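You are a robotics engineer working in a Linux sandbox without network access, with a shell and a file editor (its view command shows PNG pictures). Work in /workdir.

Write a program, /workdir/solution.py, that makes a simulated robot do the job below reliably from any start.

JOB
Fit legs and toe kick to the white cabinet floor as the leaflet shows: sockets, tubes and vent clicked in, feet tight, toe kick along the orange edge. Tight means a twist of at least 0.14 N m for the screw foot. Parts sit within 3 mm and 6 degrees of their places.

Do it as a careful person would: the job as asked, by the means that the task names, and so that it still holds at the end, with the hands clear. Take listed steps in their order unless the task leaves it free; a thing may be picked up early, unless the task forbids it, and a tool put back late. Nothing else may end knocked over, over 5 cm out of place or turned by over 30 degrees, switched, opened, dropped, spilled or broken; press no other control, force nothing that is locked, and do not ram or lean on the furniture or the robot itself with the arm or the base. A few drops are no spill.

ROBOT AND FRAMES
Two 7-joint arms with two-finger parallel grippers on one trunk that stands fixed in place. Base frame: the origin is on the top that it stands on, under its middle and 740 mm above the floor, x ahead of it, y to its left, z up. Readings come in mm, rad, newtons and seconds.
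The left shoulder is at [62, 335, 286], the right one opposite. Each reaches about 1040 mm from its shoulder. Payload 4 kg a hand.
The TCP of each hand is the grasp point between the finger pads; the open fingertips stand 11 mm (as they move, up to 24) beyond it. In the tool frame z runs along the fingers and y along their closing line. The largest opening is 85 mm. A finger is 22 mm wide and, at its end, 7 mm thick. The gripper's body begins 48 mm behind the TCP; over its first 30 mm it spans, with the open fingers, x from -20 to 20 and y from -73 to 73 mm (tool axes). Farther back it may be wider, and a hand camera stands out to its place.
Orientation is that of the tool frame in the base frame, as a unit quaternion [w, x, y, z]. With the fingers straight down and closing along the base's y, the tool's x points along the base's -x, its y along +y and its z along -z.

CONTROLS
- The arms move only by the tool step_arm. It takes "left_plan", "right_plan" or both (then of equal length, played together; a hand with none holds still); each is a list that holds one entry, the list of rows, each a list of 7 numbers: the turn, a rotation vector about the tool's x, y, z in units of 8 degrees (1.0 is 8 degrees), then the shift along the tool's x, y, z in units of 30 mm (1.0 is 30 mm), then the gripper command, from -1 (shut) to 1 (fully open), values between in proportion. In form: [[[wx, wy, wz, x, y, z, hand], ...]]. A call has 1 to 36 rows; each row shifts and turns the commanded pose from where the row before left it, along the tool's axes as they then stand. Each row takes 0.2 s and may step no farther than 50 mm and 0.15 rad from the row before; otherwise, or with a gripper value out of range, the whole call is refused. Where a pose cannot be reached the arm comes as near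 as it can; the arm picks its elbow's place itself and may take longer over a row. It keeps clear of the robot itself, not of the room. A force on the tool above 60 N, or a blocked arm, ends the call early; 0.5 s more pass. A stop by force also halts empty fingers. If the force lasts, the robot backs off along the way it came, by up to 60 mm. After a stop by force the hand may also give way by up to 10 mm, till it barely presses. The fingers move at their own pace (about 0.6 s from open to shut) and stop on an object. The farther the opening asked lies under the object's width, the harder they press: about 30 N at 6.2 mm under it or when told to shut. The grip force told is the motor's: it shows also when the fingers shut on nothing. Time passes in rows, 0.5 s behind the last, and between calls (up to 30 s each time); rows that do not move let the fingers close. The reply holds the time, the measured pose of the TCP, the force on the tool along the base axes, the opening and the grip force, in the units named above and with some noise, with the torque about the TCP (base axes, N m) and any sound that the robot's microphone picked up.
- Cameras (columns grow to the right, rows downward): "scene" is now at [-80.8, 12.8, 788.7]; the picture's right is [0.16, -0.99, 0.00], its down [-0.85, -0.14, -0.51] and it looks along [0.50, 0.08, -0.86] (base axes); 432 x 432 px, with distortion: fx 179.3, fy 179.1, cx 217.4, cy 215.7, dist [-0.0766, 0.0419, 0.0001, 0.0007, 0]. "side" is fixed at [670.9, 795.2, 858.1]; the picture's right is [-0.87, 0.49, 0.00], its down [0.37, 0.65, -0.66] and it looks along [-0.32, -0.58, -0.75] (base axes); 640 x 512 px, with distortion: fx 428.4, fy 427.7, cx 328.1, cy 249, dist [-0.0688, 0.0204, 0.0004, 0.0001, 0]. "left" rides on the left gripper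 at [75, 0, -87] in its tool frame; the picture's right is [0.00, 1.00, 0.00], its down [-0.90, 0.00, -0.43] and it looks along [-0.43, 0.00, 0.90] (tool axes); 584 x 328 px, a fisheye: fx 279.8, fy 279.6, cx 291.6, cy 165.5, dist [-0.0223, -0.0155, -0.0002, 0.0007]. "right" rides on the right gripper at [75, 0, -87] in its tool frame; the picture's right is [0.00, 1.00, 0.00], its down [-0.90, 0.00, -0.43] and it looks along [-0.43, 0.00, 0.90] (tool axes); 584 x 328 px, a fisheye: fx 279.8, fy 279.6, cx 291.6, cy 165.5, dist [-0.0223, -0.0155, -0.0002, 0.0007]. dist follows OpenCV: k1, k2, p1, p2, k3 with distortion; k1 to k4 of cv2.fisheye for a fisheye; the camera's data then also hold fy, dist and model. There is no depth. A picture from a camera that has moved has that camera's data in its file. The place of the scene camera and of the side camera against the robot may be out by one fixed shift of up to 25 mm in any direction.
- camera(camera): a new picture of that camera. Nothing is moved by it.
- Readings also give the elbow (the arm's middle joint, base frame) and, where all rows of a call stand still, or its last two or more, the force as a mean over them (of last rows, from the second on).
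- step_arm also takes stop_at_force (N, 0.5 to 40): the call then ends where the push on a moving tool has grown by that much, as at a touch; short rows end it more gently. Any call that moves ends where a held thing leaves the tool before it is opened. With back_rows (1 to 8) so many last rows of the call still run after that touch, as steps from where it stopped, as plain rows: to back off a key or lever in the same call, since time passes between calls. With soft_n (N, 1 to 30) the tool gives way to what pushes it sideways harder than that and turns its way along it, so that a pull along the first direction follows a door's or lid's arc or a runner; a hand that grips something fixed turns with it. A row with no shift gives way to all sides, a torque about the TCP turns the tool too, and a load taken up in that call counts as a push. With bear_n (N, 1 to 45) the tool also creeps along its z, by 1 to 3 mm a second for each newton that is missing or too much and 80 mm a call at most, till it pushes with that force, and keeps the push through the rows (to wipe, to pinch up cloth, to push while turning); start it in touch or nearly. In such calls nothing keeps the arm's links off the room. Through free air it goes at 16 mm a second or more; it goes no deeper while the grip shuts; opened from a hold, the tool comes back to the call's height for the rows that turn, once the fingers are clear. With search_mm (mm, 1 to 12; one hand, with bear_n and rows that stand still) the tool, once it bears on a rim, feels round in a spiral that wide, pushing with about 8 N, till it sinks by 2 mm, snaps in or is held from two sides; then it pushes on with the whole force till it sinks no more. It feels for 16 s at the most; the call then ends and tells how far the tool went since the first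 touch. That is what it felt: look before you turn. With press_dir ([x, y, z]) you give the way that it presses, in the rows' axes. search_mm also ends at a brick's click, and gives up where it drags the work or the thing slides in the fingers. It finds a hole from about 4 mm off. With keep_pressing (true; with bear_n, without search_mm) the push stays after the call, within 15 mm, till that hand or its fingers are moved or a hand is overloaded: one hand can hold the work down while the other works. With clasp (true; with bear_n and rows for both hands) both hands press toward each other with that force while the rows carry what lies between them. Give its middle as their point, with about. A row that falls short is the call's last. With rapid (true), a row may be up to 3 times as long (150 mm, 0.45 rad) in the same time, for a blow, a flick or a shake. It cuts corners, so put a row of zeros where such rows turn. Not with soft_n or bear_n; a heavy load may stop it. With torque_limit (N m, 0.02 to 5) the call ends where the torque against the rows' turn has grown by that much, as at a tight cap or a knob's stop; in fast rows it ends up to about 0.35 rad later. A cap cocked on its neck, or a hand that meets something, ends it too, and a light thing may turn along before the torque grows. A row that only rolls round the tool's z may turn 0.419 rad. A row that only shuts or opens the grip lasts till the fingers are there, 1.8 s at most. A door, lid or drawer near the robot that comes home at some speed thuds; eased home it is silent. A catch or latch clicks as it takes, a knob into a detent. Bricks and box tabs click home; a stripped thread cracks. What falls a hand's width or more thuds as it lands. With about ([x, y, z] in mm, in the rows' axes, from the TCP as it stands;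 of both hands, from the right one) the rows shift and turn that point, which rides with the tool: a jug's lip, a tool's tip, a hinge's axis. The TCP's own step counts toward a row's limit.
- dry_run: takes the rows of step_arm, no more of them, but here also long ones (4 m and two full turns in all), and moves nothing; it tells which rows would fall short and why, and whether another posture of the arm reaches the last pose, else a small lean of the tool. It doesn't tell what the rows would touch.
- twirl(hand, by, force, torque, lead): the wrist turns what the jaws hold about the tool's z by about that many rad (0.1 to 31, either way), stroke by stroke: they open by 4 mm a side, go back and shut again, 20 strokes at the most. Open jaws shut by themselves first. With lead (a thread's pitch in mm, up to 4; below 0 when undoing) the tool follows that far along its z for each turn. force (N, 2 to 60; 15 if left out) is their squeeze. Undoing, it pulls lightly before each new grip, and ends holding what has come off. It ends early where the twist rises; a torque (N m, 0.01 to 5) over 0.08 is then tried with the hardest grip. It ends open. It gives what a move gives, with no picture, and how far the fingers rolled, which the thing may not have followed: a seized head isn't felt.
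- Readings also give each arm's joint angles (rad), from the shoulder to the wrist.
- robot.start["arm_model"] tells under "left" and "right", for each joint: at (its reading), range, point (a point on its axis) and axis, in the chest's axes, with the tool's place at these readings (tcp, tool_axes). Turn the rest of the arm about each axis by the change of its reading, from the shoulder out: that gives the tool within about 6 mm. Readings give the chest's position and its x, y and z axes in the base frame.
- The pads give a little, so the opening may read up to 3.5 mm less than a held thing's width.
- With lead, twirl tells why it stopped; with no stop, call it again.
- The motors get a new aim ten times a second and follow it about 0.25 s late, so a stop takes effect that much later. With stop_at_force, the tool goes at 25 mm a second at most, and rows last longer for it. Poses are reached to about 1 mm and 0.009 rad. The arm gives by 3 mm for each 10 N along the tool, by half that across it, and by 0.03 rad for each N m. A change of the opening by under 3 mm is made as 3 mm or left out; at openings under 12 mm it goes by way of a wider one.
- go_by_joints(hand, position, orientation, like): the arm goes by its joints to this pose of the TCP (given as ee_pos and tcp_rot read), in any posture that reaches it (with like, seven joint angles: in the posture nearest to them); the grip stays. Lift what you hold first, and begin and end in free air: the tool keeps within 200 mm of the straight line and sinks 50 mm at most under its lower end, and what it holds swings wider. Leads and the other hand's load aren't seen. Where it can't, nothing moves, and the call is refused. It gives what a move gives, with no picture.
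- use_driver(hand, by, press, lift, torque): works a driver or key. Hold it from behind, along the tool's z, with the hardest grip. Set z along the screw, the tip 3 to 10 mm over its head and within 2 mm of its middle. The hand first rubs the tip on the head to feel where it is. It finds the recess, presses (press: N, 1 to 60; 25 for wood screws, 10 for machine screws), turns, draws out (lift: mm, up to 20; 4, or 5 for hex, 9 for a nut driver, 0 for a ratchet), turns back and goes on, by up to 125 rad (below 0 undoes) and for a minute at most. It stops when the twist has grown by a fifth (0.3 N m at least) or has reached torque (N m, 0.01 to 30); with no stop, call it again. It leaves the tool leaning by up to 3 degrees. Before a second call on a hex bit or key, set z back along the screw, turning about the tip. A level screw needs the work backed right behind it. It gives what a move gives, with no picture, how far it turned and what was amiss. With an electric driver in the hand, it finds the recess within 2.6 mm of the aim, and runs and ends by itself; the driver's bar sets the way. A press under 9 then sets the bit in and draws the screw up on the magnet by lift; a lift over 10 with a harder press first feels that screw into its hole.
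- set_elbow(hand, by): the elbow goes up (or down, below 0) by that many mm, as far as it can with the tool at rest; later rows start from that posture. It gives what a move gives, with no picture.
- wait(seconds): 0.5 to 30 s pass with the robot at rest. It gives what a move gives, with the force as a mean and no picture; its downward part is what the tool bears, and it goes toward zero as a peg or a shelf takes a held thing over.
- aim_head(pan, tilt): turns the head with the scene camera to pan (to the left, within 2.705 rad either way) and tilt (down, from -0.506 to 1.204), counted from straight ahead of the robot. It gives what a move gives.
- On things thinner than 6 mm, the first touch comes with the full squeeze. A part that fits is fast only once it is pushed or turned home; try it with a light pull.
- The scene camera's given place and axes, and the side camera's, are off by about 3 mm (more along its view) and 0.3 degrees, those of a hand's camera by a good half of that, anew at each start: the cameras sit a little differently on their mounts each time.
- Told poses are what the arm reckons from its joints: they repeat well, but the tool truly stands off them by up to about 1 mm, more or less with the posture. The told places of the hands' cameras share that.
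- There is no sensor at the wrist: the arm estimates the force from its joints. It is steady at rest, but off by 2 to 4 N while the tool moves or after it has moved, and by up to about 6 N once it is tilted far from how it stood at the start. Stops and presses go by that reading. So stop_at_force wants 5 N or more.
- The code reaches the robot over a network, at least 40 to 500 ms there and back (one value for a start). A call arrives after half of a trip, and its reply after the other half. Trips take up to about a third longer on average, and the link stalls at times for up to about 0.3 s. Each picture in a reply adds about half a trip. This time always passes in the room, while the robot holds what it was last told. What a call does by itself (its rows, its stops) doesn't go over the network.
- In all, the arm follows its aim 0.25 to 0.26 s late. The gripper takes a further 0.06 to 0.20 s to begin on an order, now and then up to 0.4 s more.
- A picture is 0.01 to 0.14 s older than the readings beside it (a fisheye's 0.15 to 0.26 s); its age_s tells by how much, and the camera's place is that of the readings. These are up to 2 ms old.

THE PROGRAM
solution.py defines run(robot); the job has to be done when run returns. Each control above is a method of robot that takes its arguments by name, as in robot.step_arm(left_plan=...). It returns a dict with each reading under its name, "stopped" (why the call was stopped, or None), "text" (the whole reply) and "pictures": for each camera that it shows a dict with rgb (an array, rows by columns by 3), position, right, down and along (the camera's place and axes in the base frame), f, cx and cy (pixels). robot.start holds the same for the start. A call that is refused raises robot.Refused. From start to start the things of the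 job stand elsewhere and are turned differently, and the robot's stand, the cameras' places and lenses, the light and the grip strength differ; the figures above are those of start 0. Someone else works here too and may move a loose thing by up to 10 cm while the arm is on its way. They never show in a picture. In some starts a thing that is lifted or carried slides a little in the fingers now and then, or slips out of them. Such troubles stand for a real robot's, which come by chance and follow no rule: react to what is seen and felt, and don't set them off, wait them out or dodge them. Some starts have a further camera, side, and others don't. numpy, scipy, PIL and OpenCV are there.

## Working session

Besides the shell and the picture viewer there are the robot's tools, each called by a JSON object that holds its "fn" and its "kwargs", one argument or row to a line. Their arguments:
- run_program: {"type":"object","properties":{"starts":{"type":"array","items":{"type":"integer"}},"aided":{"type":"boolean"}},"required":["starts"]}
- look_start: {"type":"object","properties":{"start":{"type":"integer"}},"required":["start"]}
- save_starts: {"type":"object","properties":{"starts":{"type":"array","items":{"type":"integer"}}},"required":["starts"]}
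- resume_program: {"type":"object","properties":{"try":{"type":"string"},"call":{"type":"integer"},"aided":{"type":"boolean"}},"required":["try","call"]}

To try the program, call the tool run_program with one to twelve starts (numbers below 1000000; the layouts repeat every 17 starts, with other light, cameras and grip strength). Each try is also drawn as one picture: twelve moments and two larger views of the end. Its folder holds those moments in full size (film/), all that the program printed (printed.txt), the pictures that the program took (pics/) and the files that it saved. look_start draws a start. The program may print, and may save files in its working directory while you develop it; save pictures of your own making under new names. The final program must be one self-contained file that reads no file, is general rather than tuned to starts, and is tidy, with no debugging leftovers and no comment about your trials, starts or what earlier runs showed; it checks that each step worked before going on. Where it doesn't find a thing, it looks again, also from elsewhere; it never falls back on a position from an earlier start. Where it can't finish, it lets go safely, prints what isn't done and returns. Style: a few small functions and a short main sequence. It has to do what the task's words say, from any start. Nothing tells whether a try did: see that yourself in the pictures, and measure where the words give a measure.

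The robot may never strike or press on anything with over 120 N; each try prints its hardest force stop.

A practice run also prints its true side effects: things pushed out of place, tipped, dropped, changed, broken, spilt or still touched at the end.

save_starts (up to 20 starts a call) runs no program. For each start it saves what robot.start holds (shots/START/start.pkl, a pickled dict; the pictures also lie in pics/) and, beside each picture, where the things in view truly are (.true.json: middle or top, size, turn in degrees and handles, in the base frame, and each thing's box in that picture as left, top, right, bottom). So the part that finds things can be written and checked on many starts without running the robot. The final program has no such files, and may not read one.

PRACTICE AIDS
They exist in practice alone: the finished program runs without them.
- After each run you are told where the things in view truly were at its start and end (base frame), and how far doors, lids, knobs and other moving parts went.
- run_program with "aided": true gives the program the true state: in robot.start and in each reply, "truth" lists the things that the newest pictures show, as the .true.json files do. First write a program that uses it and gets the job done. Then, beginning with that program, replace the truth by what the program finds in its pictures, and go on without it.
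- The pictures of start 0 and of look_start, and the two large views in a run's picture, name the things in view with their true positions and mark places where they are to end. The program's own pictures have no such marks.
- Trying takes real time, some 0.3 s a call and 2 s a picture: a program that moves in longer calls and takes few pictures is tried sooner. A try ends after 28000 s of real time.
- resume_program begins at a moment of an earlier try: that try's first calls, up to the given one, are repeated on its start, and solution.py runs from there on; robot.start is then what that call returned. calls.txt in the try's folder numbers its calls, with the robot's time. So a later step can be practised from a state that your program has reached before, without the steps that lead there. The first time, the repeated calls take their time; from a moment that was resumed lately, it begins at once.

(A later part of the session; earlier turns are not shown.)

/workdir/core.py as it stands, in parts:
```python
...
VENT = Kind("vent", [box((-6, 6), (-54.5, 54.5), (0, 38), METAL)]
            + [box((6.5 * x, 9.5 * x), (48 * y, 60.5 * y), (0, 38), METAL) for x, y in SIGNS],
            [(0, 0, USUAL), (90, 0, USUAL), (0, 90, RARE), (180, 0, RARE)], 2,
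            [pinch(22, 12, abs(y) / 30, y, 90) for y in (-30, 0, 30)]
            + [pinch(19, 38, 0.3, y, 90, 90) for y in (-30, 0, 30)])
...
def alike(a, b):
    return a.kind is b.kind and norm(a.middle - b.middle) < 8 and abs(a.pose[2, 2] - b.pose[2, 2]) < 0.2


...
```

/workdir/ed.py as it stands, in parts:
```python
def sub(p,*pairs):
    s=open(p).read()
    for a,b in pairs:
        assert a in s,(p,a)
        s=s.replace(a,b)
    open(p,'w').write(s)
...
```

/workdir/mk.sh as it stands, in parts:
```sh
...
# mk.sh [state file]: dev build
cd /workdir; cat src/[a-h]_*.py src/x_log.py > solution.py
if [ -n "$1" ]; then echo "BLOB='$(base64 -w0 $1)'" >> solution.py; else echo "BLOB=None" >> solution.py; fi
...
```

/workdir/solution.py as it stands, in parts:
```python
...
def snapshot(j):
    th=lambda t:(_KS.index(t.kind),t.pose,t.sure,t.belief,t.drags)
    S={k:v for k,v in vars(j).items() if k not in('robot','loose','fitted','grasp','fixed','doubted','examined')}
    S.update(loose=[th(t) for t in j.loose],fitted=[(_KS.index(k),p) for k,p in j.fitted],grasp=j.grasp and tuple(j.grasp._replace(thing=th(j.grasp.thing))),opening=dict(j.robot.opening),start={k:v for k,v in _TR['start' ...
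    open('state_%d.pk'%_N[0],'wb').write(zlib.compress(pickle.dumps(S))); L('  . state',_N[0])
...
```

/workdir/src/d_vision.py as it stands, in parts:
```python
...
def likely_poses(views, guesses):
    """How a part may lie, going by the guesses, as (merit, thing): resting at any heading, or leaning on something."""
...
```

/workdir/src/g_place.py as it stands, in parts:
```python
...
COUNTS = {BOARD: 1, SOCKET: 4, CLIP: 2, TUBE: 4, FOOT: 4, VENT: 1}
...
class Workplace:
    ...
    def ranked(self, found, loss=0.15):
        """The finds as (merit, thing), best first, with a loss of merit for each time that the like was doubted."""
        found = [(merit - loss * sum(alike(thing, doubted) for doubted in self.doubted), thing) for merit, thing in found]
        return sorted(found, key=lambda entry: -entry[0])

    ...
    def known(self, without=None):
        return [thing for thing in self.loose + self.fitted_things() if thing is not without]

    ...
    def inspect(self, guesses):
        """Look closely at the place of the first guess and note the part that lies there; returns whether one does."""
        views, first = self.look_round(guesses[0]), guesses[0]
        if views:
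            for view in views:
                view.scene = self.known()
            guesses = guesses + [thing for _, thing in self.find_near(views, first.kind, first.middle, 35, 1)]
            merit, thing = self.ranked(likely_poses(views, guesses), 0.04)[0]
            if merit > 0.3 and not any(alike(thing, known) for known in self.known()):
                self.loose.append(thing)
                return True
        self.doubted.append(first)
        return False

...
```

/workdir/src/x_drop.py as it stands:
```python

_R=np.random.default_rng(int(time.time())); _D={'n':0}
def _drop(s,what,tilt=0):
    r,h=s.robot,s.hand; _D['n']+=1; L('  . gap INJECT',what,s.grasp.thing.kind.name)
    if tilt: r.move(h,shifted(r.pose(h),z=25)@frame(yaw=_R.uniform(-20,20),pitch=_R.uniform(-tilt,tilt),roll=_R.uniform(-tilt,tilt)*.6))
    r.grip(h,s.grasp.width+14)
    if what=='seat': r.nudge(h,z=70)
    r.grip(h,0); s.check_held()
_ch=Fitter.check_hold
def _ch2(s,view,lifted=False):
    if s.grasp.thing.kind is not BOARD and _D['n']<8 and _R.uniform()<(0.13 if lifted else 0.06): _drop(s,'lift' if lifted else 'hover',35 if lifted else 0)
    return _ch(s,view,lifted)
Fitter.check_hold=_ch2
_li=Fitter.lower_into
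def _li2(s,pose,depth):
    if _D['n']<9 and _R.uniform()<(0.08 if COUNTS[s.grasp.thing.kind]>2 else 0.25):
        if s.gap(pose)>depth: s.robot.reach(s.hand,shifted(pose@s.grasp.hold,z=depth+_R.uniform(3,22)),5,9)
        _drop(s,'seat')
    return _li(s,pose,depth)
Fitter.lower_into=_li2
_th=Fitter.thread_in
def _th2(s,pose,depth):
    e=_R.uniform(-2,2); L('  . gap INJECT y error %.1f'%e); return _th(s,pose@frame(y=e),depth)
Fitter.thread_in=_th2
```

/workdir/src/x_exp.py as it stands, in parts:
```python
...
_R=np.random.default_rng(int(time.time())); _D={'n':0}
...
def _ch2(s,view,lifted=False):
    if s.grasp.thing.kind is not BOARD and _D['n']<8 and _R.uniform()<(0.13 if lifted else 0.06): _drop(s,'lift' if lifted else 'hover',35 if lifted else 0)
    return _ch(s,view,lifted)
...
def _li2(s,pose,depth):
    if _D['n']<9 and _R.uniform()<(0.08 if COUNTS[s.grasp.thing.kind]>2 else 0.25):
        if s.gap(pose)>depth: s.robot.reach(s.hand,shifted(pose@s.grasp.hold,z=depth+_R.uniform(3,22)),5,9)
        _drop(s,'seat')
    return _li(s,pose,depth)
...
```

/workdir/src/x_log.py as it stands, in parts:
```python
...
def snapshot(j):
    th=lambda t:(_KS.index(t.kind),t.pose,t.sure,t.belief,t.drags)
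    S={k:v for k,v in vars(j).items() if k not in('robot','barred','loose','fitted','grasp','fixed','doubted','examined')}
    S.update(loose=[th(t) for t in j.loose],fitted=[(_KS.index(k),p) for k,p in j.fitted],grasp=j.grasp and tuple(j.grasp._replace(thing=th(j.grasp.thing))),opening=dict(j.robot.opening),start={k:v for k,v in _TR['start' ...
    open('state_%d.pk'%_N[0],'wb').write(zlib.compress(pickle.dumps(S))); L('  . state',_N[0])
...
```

```bash
cd /workdir; cat > /tmp/e.py <<'EOF'
from ed import *
sub('src/g_place.py',('''            merit, thing = self.ranked(likely_poses(views, guesses), 0.04)[0]
            if merit > 0.3 and not any(alike(thing, known) for known in self.known()):
                self.loose.append(thing)
                return True
''','''            for merit, thing in self.ranked(likely_poses(views, guesses), 0.04):
                if merit > 0.3 and not any(alike(thing, known) for known in self.known()):
                    self.loose.append(thing)
                    return True
'''))
sub('src/x_log.py',("'robot','barred','loose'","'robot','loose'"))
sub('src/x_drop.py',("_D['n']<8 and _R.uniform()<(0.13 if lifted else 0.06)","_D['n']<5 and _R.uniform()<(0.06 if lifted else 0.02)*(3 if s.grasp.thing.kind is VENT else 1)"),("35 if lifted","20 if lifted"),("_D['n']<9 and _R.uniform()<(0.08 if COUNTS[s.grasp.thing.kind]>2 else 0.25)","_D['n']<6 and _R.uniform()<(0.04 if COUNTS[s.grasp.thing.kind]>1 else 0.3)"))
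EOF
python3 /tmp/e.py; cat src/x_plain.py src/x_drop.py > src/x_exp.py; ./mk.sh; python3 -c "import dev"
```

```text
(no output)
```

{"fn": "run_program", "kwargs": {
  "starts": [35,36,37,41,74,61],
  "aided": true
}}

```text
start 35: the program ran to its end; ended at 2182 s after 795 calls; force stops 0; side effects: none; picture: runs/025_start35/film.png
truly, at the start (base frame, mm): cabinet floor middle [274.0, 170.0, 9.0], turned -90.0 degrees; toe kick clip middle [345.0, 504.0, 14.0], turned 86.0 degrees; toe kick clip middle [481.0, 585.0, 14.0], turned 40.0 degrees; toe kick board middle [465.0, -120.0, 50.0], turned -90.0 degrees; leg socket middle [50.0, 485.0, 19.0], turned 24.0 degrees; leg tube middle [222.0, -342.0, 15.0], turned 129.0 degrees; screw foot middle [102.0, 6.0, 22.0], turned -31.0 degrees; leg socket middle [162.0, 483.0, 19.0], turned 128.0 degrees; leg tube middle [62.0, -96.0, 15.0], turned -82.0 degrees; screw foot middle [520.0, -84.0, 22.0], turned 15.0 degrees; leg socket middle [104.0, 221.0, 19.0], turned -161.0 degrees; leg tube middle [159.0, -85.0, 15.0], turned -62.0 degrees; screw foot middle [263.0, -77.0, 22.0], turned 162.0 degrees; leg socket middle [257.0, 463.0, 19.0], turned 101.0 degrees; leg tube middle [100.0, -205.0, 15.0], turned -26.0 degrees; screw foot middle [330.0, -252.0, 22.0], turned -170.0 degrees
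truly, at the end (base frame, mm): cabinet floor middle [259.0, 166.0, 9.0], turned -95.0 degrees; toe kick clip middle [200.0, 297.0, 32.0], turned -95.0 degrees; toe kick clip middle [177.0, 48.0, 32.0], turned -95.0 degrees; toe kick board middle [160.0, 176.0, 66.0], turned -95.0 degrees; leg socket middle [307.0, 36.0, 26.0], turned -5.0 degrees; leg tube middle [212.0, 295.0, 62.0], turned -84.0 degrees; screw foot middle [212.0, 295.0, 93.0], turned -32.0 degrees; leg socket middle [189.0, 47.0, 26.0], turned 175.0 degrees; leg tube middle [330.0, 286.0, 62.0], turned 84.0 degrees; screw foot middle [307.0, 36.0, 93.0], turned -31.0 degrees; leg socket middle [212.0, 296.0, 26.0], turned 175.0 degrees; leg tube middle [307.0, 36.0, 62.0], turned -126.0 degrees; screw foot middle [190.0, 48.0, 94.0], turned 143.0 degrees; leg socket middle [330.0, 285.0, 26.0], turned 85.0 degrees; leg tube middle [190.0, 48.0, 62.0], turned -36.0 degrees; screw foot middle [331.0, 286.0, 93.0], turned -35.0 degrees

start 36: the program ran to its end; ended at 2271 s after 724 calls; force stops 0; side effects: none; picture: runs/025_start36/film.png
truly, at the start (base frame, mm): cabinet floor middle [338.0, -11.0, 9.0], turned -87.0 degrees; toe kick clip middle [425.0, 284.0, 14.0], turned -85.0 degrees; toe kick clip middle [566.0, 394.0, 14.0], turned 1.0 degrees; toe kick board middle [515.0, -270.0, 50.0], turned -90.0 degrees; leg socket middle [86.0, 139.0, 19.0], turned 51.0 degrees; leg tube middle [317.0, -506.0, 15.0], turned -125.0 degrees; screw foot middle [139.0, 15.0, 22.0], turned -159.0 degrees; leg socket middle [194.0, 324.0, 19.0], turned 10.0 degrees; leg tube middle [577.0, -142.0, 15.0], turned -9.0 degrees; screw foot middle [22.0, -234.0, 22.0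], turned 43.0 degrees; leg socket middle [317.0, 276.0, 19.0], turned 163.0 degrees; leg tube middle [217.0, -424.0, 15.0], turned -124.0 degrees; screw foot middle [76.0, -110.0, 22.0], turned 169.0 degrees; leg socket middle [321.0, 359.0, 19.0], turned 94.0 degrees; leg tube middle [161.0, -259.0, 15.0], turned 144.0 degrees; screw foot middle [361.0, -384.0, 22.0], turned 64.0 degrees
truly, at the end (base frame, mm): cabinet floor middle [333.0, -7.0, 9.0], turned -86.0 degrees; toe kick clip middle [257.0, 114.0, 32.0], turned -87.0 degrees; toe kick clip middle [272.0, -137.0, 32.0], turned -86.0 degrees; toe kick board middle [236.0, -13.0, 66.0], turned -87.0 degrees; leg socket middle [400.0, -128.0, 26.0], turned -86.0 degrees; leg tube middle [385.0, 122.0, 62.0], turned -86.0 degrees; screw foot middle [282.0, -135.0, 93.0], turned 110.0 degrees; leg socket middle [282.0, -135.0, 26.0], turned 4.0 degrees; leg tube middle [267.0, 114.0, 62.0], turned -101.0 degrees; screw foot middle [266.0, 114.0, 93.0], turned 81.0 degrees; leg socket middle [385.0, 122.0, 26.0], turned -176.0 degrees; leg tube middle [400.0, -128.0, 62.0], turned 154.0 degrees; screw foot middle [400.0, -128.0, 93.0], turned -155.0 degrees; leg socket middle [267.0, 114.0, 26.0], turned 94.0 degrees; leg tube middle [282.0, -135.0, 62.0], turned 19.0 degrees; screw foot middle [385.0, 122.0, 93.0], turned 68.0 degrees

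start 37: the program ran to its end; ended at 3545 s after 1225 calls; force stops 0; side effects: none; picture: runs/025_start37/film.png
truly, at the start (base frame, mm): cabinet floor middle [341.0, -185.0, 9.0], turned -90.0 degrees; toe kick clip middle [441.0, 105.0, 14.0], turned -90.0 degrees; toe kick clip middle [364.0, 198.0, 14.0], turned -91.0 degrees; toe kick board middle [515.0, -470.0, 50.0], turned -90.0 degrees; leg socket middle [111.0, 69.0, 19.0], turned -74.0 degrees; leg tube middle [91.0, -475.0, 15.0], turned 46.0 degrees; screw foot middle [606.0, -441.0, 22.0], turned 140.0 degrees; leg socket middle [233.0, 62.0, 19.0], turned 144.0 degrees; leg tube middle [255.0, -577.0, 15.0], turned -52.0 degrees; screw foot middle [431.0, -616.0, 22.0], turned -148.0 degrees; leg socket middle [316.0, 50.0, 19.0], turned 91.0 degrees; leg tube middle [159.0, -691.0, 15.0], turned 175.0 degrees; screw foot middle [328.0, -680.0, 22.0], turned 173.0 degrees; leg socket middle [425.0, 288.0, 19.0], turned -47.0 degrees; leg tube middle [317.0, -516.0, 38.0], turned 146.0 degrees; screw foot middle [288.0, -415.0, 22.0], turned 73.0 degrees
truly, at the end (base frame, mm): cabinet floor middle [337.0, -185.0, 9.0], turned -89.0 degrees; toe kick clip middle [272.0, -311.0, 32.0], turned -89.0 degrees; toe kick clip middle [267.0, -62.0, 32.0], turned -89.0 degrees; toe kick board middle [240.0, -190.0, 66.0], turned -89.0 degrees; leg socket middle [282.0, -311.0, 26.0], turned 1.0 degrees; leg tube middle [282.0, -311.0, 62.0], turned -104.0 degrees; screw foot middle [394.0, -59.0, 93.0], turned -127.0 degrees; leg socket middle [394.0, -58.0, 26.0], turned -179.0 degrees; leg tube middle [276.0, -61.0, 62.0], turned 105.0 degrees; screw foot middle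 [275.0, -60.0, 93.0], turned -40.0 degrees; leg socket middle [276.0, -61.0, 26.0], turned 91.0 degrees; leg tube middle [394.0, -59.0, 62.0], turned 107.0 degrees; screw foot middle [399.0, -309.0, 93.0], turned -169.0 degrees; leg socket middle [399.0, -308.0, 26.0], turned 1.0 degrees; leg tube middle [399.0, -308.0, 62.0], turned -138.0 degrees; screw foot middle [282.0, -311.0, 93.0], turned -43.0 degrees

start 41: the program ran to its end; ended at 2109 s after 812 calls; force stops 0; side effects: cabfoot on the floor; picture: runs/025_start41/film.png
truly, at the start (base frame, mm): cabinet floor middle [340.0, 110.0, 9.0], turned -89.0 degrees; toe kick clip middle [404.0, 354.0, 14.0], turned 69.0 degrees; toe kick clip middle [445.0, 478.0, 14.0], turned -59.0 degrees; toe kick board middle [515.0, -170.0, 50.0], turned -90.0 degrees; leg socket middle [145.0, 215.0, 19.0], turned -178.0 degrees; leg tube middle [234.0, -349.0, 15.0], turned 107.0 degrees; screw foot middle [139.0, -119.0, 22.0], turned -176.0 degrees; leg socket middle [266.0, 396.0, 19.0], turned -132.0 degrees; leg tube middle [299.0, -162.0, 15.0], turned 102.0 degrees; screw foot middle [133.0, -23.0, 22.0], turned 23.0 degrees; leg socket middle [524.0, 586.0, 19.0], turned -81.0 degrees; leg tube middle [131.0, 60.0, 15.0], turned -156.0 degrees; screw foot middle [223.0, -215.0, 22.0], turned 133.0 degrees; leg tube middle [327.0, -336.0, 15.0], turned 66.0 degrees; screw foot middle [421.0, -313.0, 22.0], turned 82.0 degrees; air vent middle [485.0, 290.0, 19.0], turned -90.0 degrees
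truly, at the end (base frame, mm): cabinet floor middle [339.0, 111.0, 9.0], turned -90.0 degrees; toe kick clip middle [269.0, 236.0, 32.0], turned -90.0 degrees; toe kick clip middle [271.0, -13.0, 32.0], turned -93.0 degrees; toe kick board middle [515.0, -170.0, 50.0], turned -90.0 degrees; leg socket middle [281.0, 236.0, 26.0], turned -180.0 degrees; leg tube middle [281.0, 236.0, 62.0], turned 46.0 degrees; screw foot middle [282.0, 236.0, 93.0], turned -173.0 degrees; leg socket middle [281.0, -14.0, 26.0], turned -180.0 degrees; leg tube middle [398.0, -14.0, 62.0], turned -135.0 degrees; screw foot middle [-410.0, -91.0, -722.0], turned -86.0 degrees; leg socket middle [398.0, 236.0, 26.0], turned -90.0 degrees; leg tube middle [281.0, -14.0, 62.0], turned 106.0 degrees; screw foot middle [282.0, -14.0, 93.0], turned -179.0 degrees; leg socket middle [398.0, -14.0, 26.0], turned 90.0 degrees; leg tube middle [398.0, 236.0, 62.0], turned 90.0 degrees; screw foot middle [398.0, -14.0, 93.0], turned 159.0 degrees

start 74: the program ran to its end; ended at 5517 s after 2098 calls; force stops 0; side effects: none; picture: runs/025_start74/film.png
truly, at the start (base frame, mm): cabinet floor middle [324.0, 20.0, 9.0], turned -90.0 degrees; toe kick clip middle [457.0, 307.0, 14.0], turned -90.0 degrees; toe kick clip middle [441.0, 491.0, 14.0], turned 177.0 degrees; toe kick board middle [476.0, -267.0, 44.0], turned -89.0 degrees; leg socket middle [246.0, 355.0, 19.0], turned -169.0 degrees; leg tube middle [135.0, -80.0, 15.0], turned -179.0 degrees; screw foot middle [304.0, -323.0, 22.0], turned 50.0 degrees; leg socket middle [174.0, 442.0, 19.0], turned -110.0 degrees; leg tube middle [427.0, -492.0, 15.0], turned 160.0 degrees; screw foot middle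 [569.0, -224.0, 22.0], turned -63.0 degrees; leg socket middle [277.0, 270.0, 19.0], turned 94.0 degrees; leg tube middle [127.0, -228.0, 15.0], turned -168.0 degrees; screw foot middle [672.0, -209.0, 22.0], turned -70.0 degrees; leg socket middle [323.0, 364.0, 19.0], turned -86.0 degrees; leg tube middle [58.0, -408.0, 15.0], turned 6.0 degrees; screw foot middle [376.0, -406.0, 22.0], turned -15.0 degrees
truly, at the end (base frame, mm): cabinet floor middle [328.0, 28.0, 9.0], turned -95.0 degrees; toe kick clip middle [270.0, 159.0, 32.0], turned -95.0 degrees; toe kick clip middle [248.0, -91.0, 32.0], turned -95.0 degrees; toe kick board middle [230.0, 35.0, 66.0], turned -95.0 degrees; leg socket middle [281.0, 157.0, 26.0], turned 175.0 degrees; leg tube middle [260.0, -93.0, 62.0], turned -49.0 degrees; screw foot middle [378.0, -102.0, 93.0], turned 30.0 degrees; leg socket middle [378.0, -102.0, 26.0], turned 175.0 degrees; leg tube middle [378.0, -102.0, 62.0], turned 86.0 degrees; screw foot middle [280.0, 156.0, 93.0], turned 13.0 degrees; leg socket middle [260.0, -92.0, 26.0], turned 85.0 degrees; leg tube middle [280.0, 157.0, 62.0], turned 175.0 degrees; screw foot middle [398.0, 147.0, 93.0], turned -58.0 degrees; leg socket middle [398.0, 147.0, 26.0], turned -95.0 degrees; leg tube middle [398.0, 147.0, 62.0], turned -126.0 degrees; screw foot middle [260.0, -93.0, 93.0], turned 104.0 degrees

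start 61: the program ran to its end; ended at 2537 s after 822 calls; force stops 0; side effects: none; picture: runs/025_start61/film.png
truly, at the start (base frame, mm): cabinet floor middle [315.0, 148.0, 9.0], turned -88.0 degrees; toe kick clip middle [412.0, 442.0, 14.0], turned 21.0 degrees; toe kick clip middle [590.0, 514.0, 14.0], turned -124.0 degrees; toe kick board middle [478.0, -193.0, 44.0], turned -87.0 degrees; leg socket middle [152.0, 394.0, 19.0], turned -86.0 degrees; leg tube middle [319.0, -302.0, 15.0], turned 158.0 degrees; screw foot middle [280.0, -420.0, 22.0], turned -9.0 degrees; leg socket middle [97.0, 212.0, 19.0], turned -139.0 degrees; leg tube middle [159.0, -222.0, 15.0], turned 120.0 degrees; screw foot middle [179.0, -124.0, 22.0], turned 61.0 degrees; leg socket middle [281.0, 386.0, 19.0], turned 24.0 degrees; leg tube middle [593.0, -182.0, 15.0], turned -60.0 degrees; screw foot middle [402.0, -288.0, 22.0], turned -161.0 degrees; leg socket middle [225.0, 467.0, 19.0], turned 104.0 degrees; leg tube middle [269.0, -146.0, 15.0], turned -131.0 degrees; screw foot middle [566.0, -97.0, 22.0], turned -83.0 degrees
truly, at the end (base frame, mm): cabinet floor middle [312.0, 145.0, 9.0], turned -88.0 degrees; toe kick clip middle [247.0, 17.0, 32.0], turned -88.0 degrees; toe kick clip middle [238.0, 268.0, 32.0], turned -89.0 degrees; toe kick board middle [214.0, 142.0, 66.0], turned -88.0 degrees; leg socket middle [258.0, 19.0, 26.0], turned -88.0 degrees; leg tube middle [258.0, 19.0, 62.0], turned -117.0 degrees; screw foot middle [249.0, 269.0, 93.0], turned -36.0 degrees; leg socket middle [250.0, 269.0, 26.0], turned -178.0 degrees; leg tube middle [249.0, 269.0, 62.0], turned 92.0 degrees; screw foot middle [258.0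, 19.0, 93.0], turned 97.0 degrees; leg socket middle [368.0, 273.0, 26.0], turned 2.0 degrees; leg tube middle [376.0, 23.0, 62.0], turned 151.0 degrees; screw foot middle [368.0, 273.0, 93.0], turned -22.0 degrees; leg socket middle [376.0, 23.0, 26.0], turned 92.0 degrees; leg tube middle [368.0, 273.0, 62.0], turned 76.0 degrees; screw foot middle [376.0, 23.0, 93.0], turned -31.0 degrees
```

```bash
cd /workdir; ls; ls runs | tail -20; cat mk.sh sm.sh lg.sh; wc -l src/*
```

```text
__pycache__
core.py
dev.py
e1.py
ed.py
ex0.py
kin0.py
lg.sh
lib0.py
mk.sh
mv0.py
pics
runs
sheet.py
shots
sm.sh
solution.py
src
start0
t1.py
t2.py
t_arm.py
t_cal.py
t_ch.py
t_dim.py
t_find.py
t_held.py
t_ins.py
t_mask.py
t_pan.py
t_peg.py
t_plan.py
t_rrt.py
t_see.py
t_sv.py
t_vent.py
truth.py
tt.py
v
022_start32
022_start33
023_start40
023_start42
023_start44
023_start45
023_start47
023_start48
024_start18
024_start19
024_start20
024_start24
024_start26
024_start57
025_start35
025_start36
025_start37
025_start41
025_start61
025_start74
#!/bin/bash
# mk.sh [state file]: dev build
cd /workdir; cat src/[a-h]_*.py src/x_log.py > solution.py
if [ -n "$1" ]; then echo "BLOB='$(base64 -w0 $1)'" >> solution.py; else echo "BLOB=None" >> solution.py; fi
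cat src/x_exp.py >> solution.py; python3 -m py_compile solution.py
#!/bin/bash
# sm.sh RUN : troubles and seatings
for d in /workdir/runs/$1*; do echo "== ${d##*/}"; awk '{ if ($1 ~ /^[0-9]+$/) n=$1 } /gap (snap|slip|screw)/{ if ($0 !~ /clicks 0/ || $3!="snap_in") {printf "%s%s ", substr($3,1,2), $4; next} } /TROUBLE|INJECT|INSPECT|BARE|Error|DRAG|measured|PRINT (Not|All)/{ s=$0; sub(/^ *(\. gap|\.|!! TROUBLE)/,"",s); if (s!=last) printf "\n%d:%s\n", n, substr(s,1,190); last=s } /sear=/{printf "[srch %d] ", n} /chamfer_ev/{printf "ev%s ", $3}' $d/log.txt | grep -v '^$'; echo; done
#!/bin/bash
# lg.sh run from to : compact log
awk -v a=$2 -v b=$3 '{ if ($1 ~ /^[0-9]+$/) n=$1; if (n>=a && n<=b) print }' /workdir/runs/$1*/log.txt | grep -v " cam \| state " | cut -c1-${4:-200}
   178 src/a_geom.py
   124 src/b_parts.py
   262 src/c_arm.py
   317 src/d_vision.py
   158 src/e_find.py
    89 src/f_plan.py
   256 src/g_place.py
   452 src/h_job.py
    24 src/x_drop.py
    59 src/x_exp.py
    34 src/x_full.py
    76 src/x_log.py
    35 src/x_plain.py
    32 src/x_survey.py
  2096 total
```

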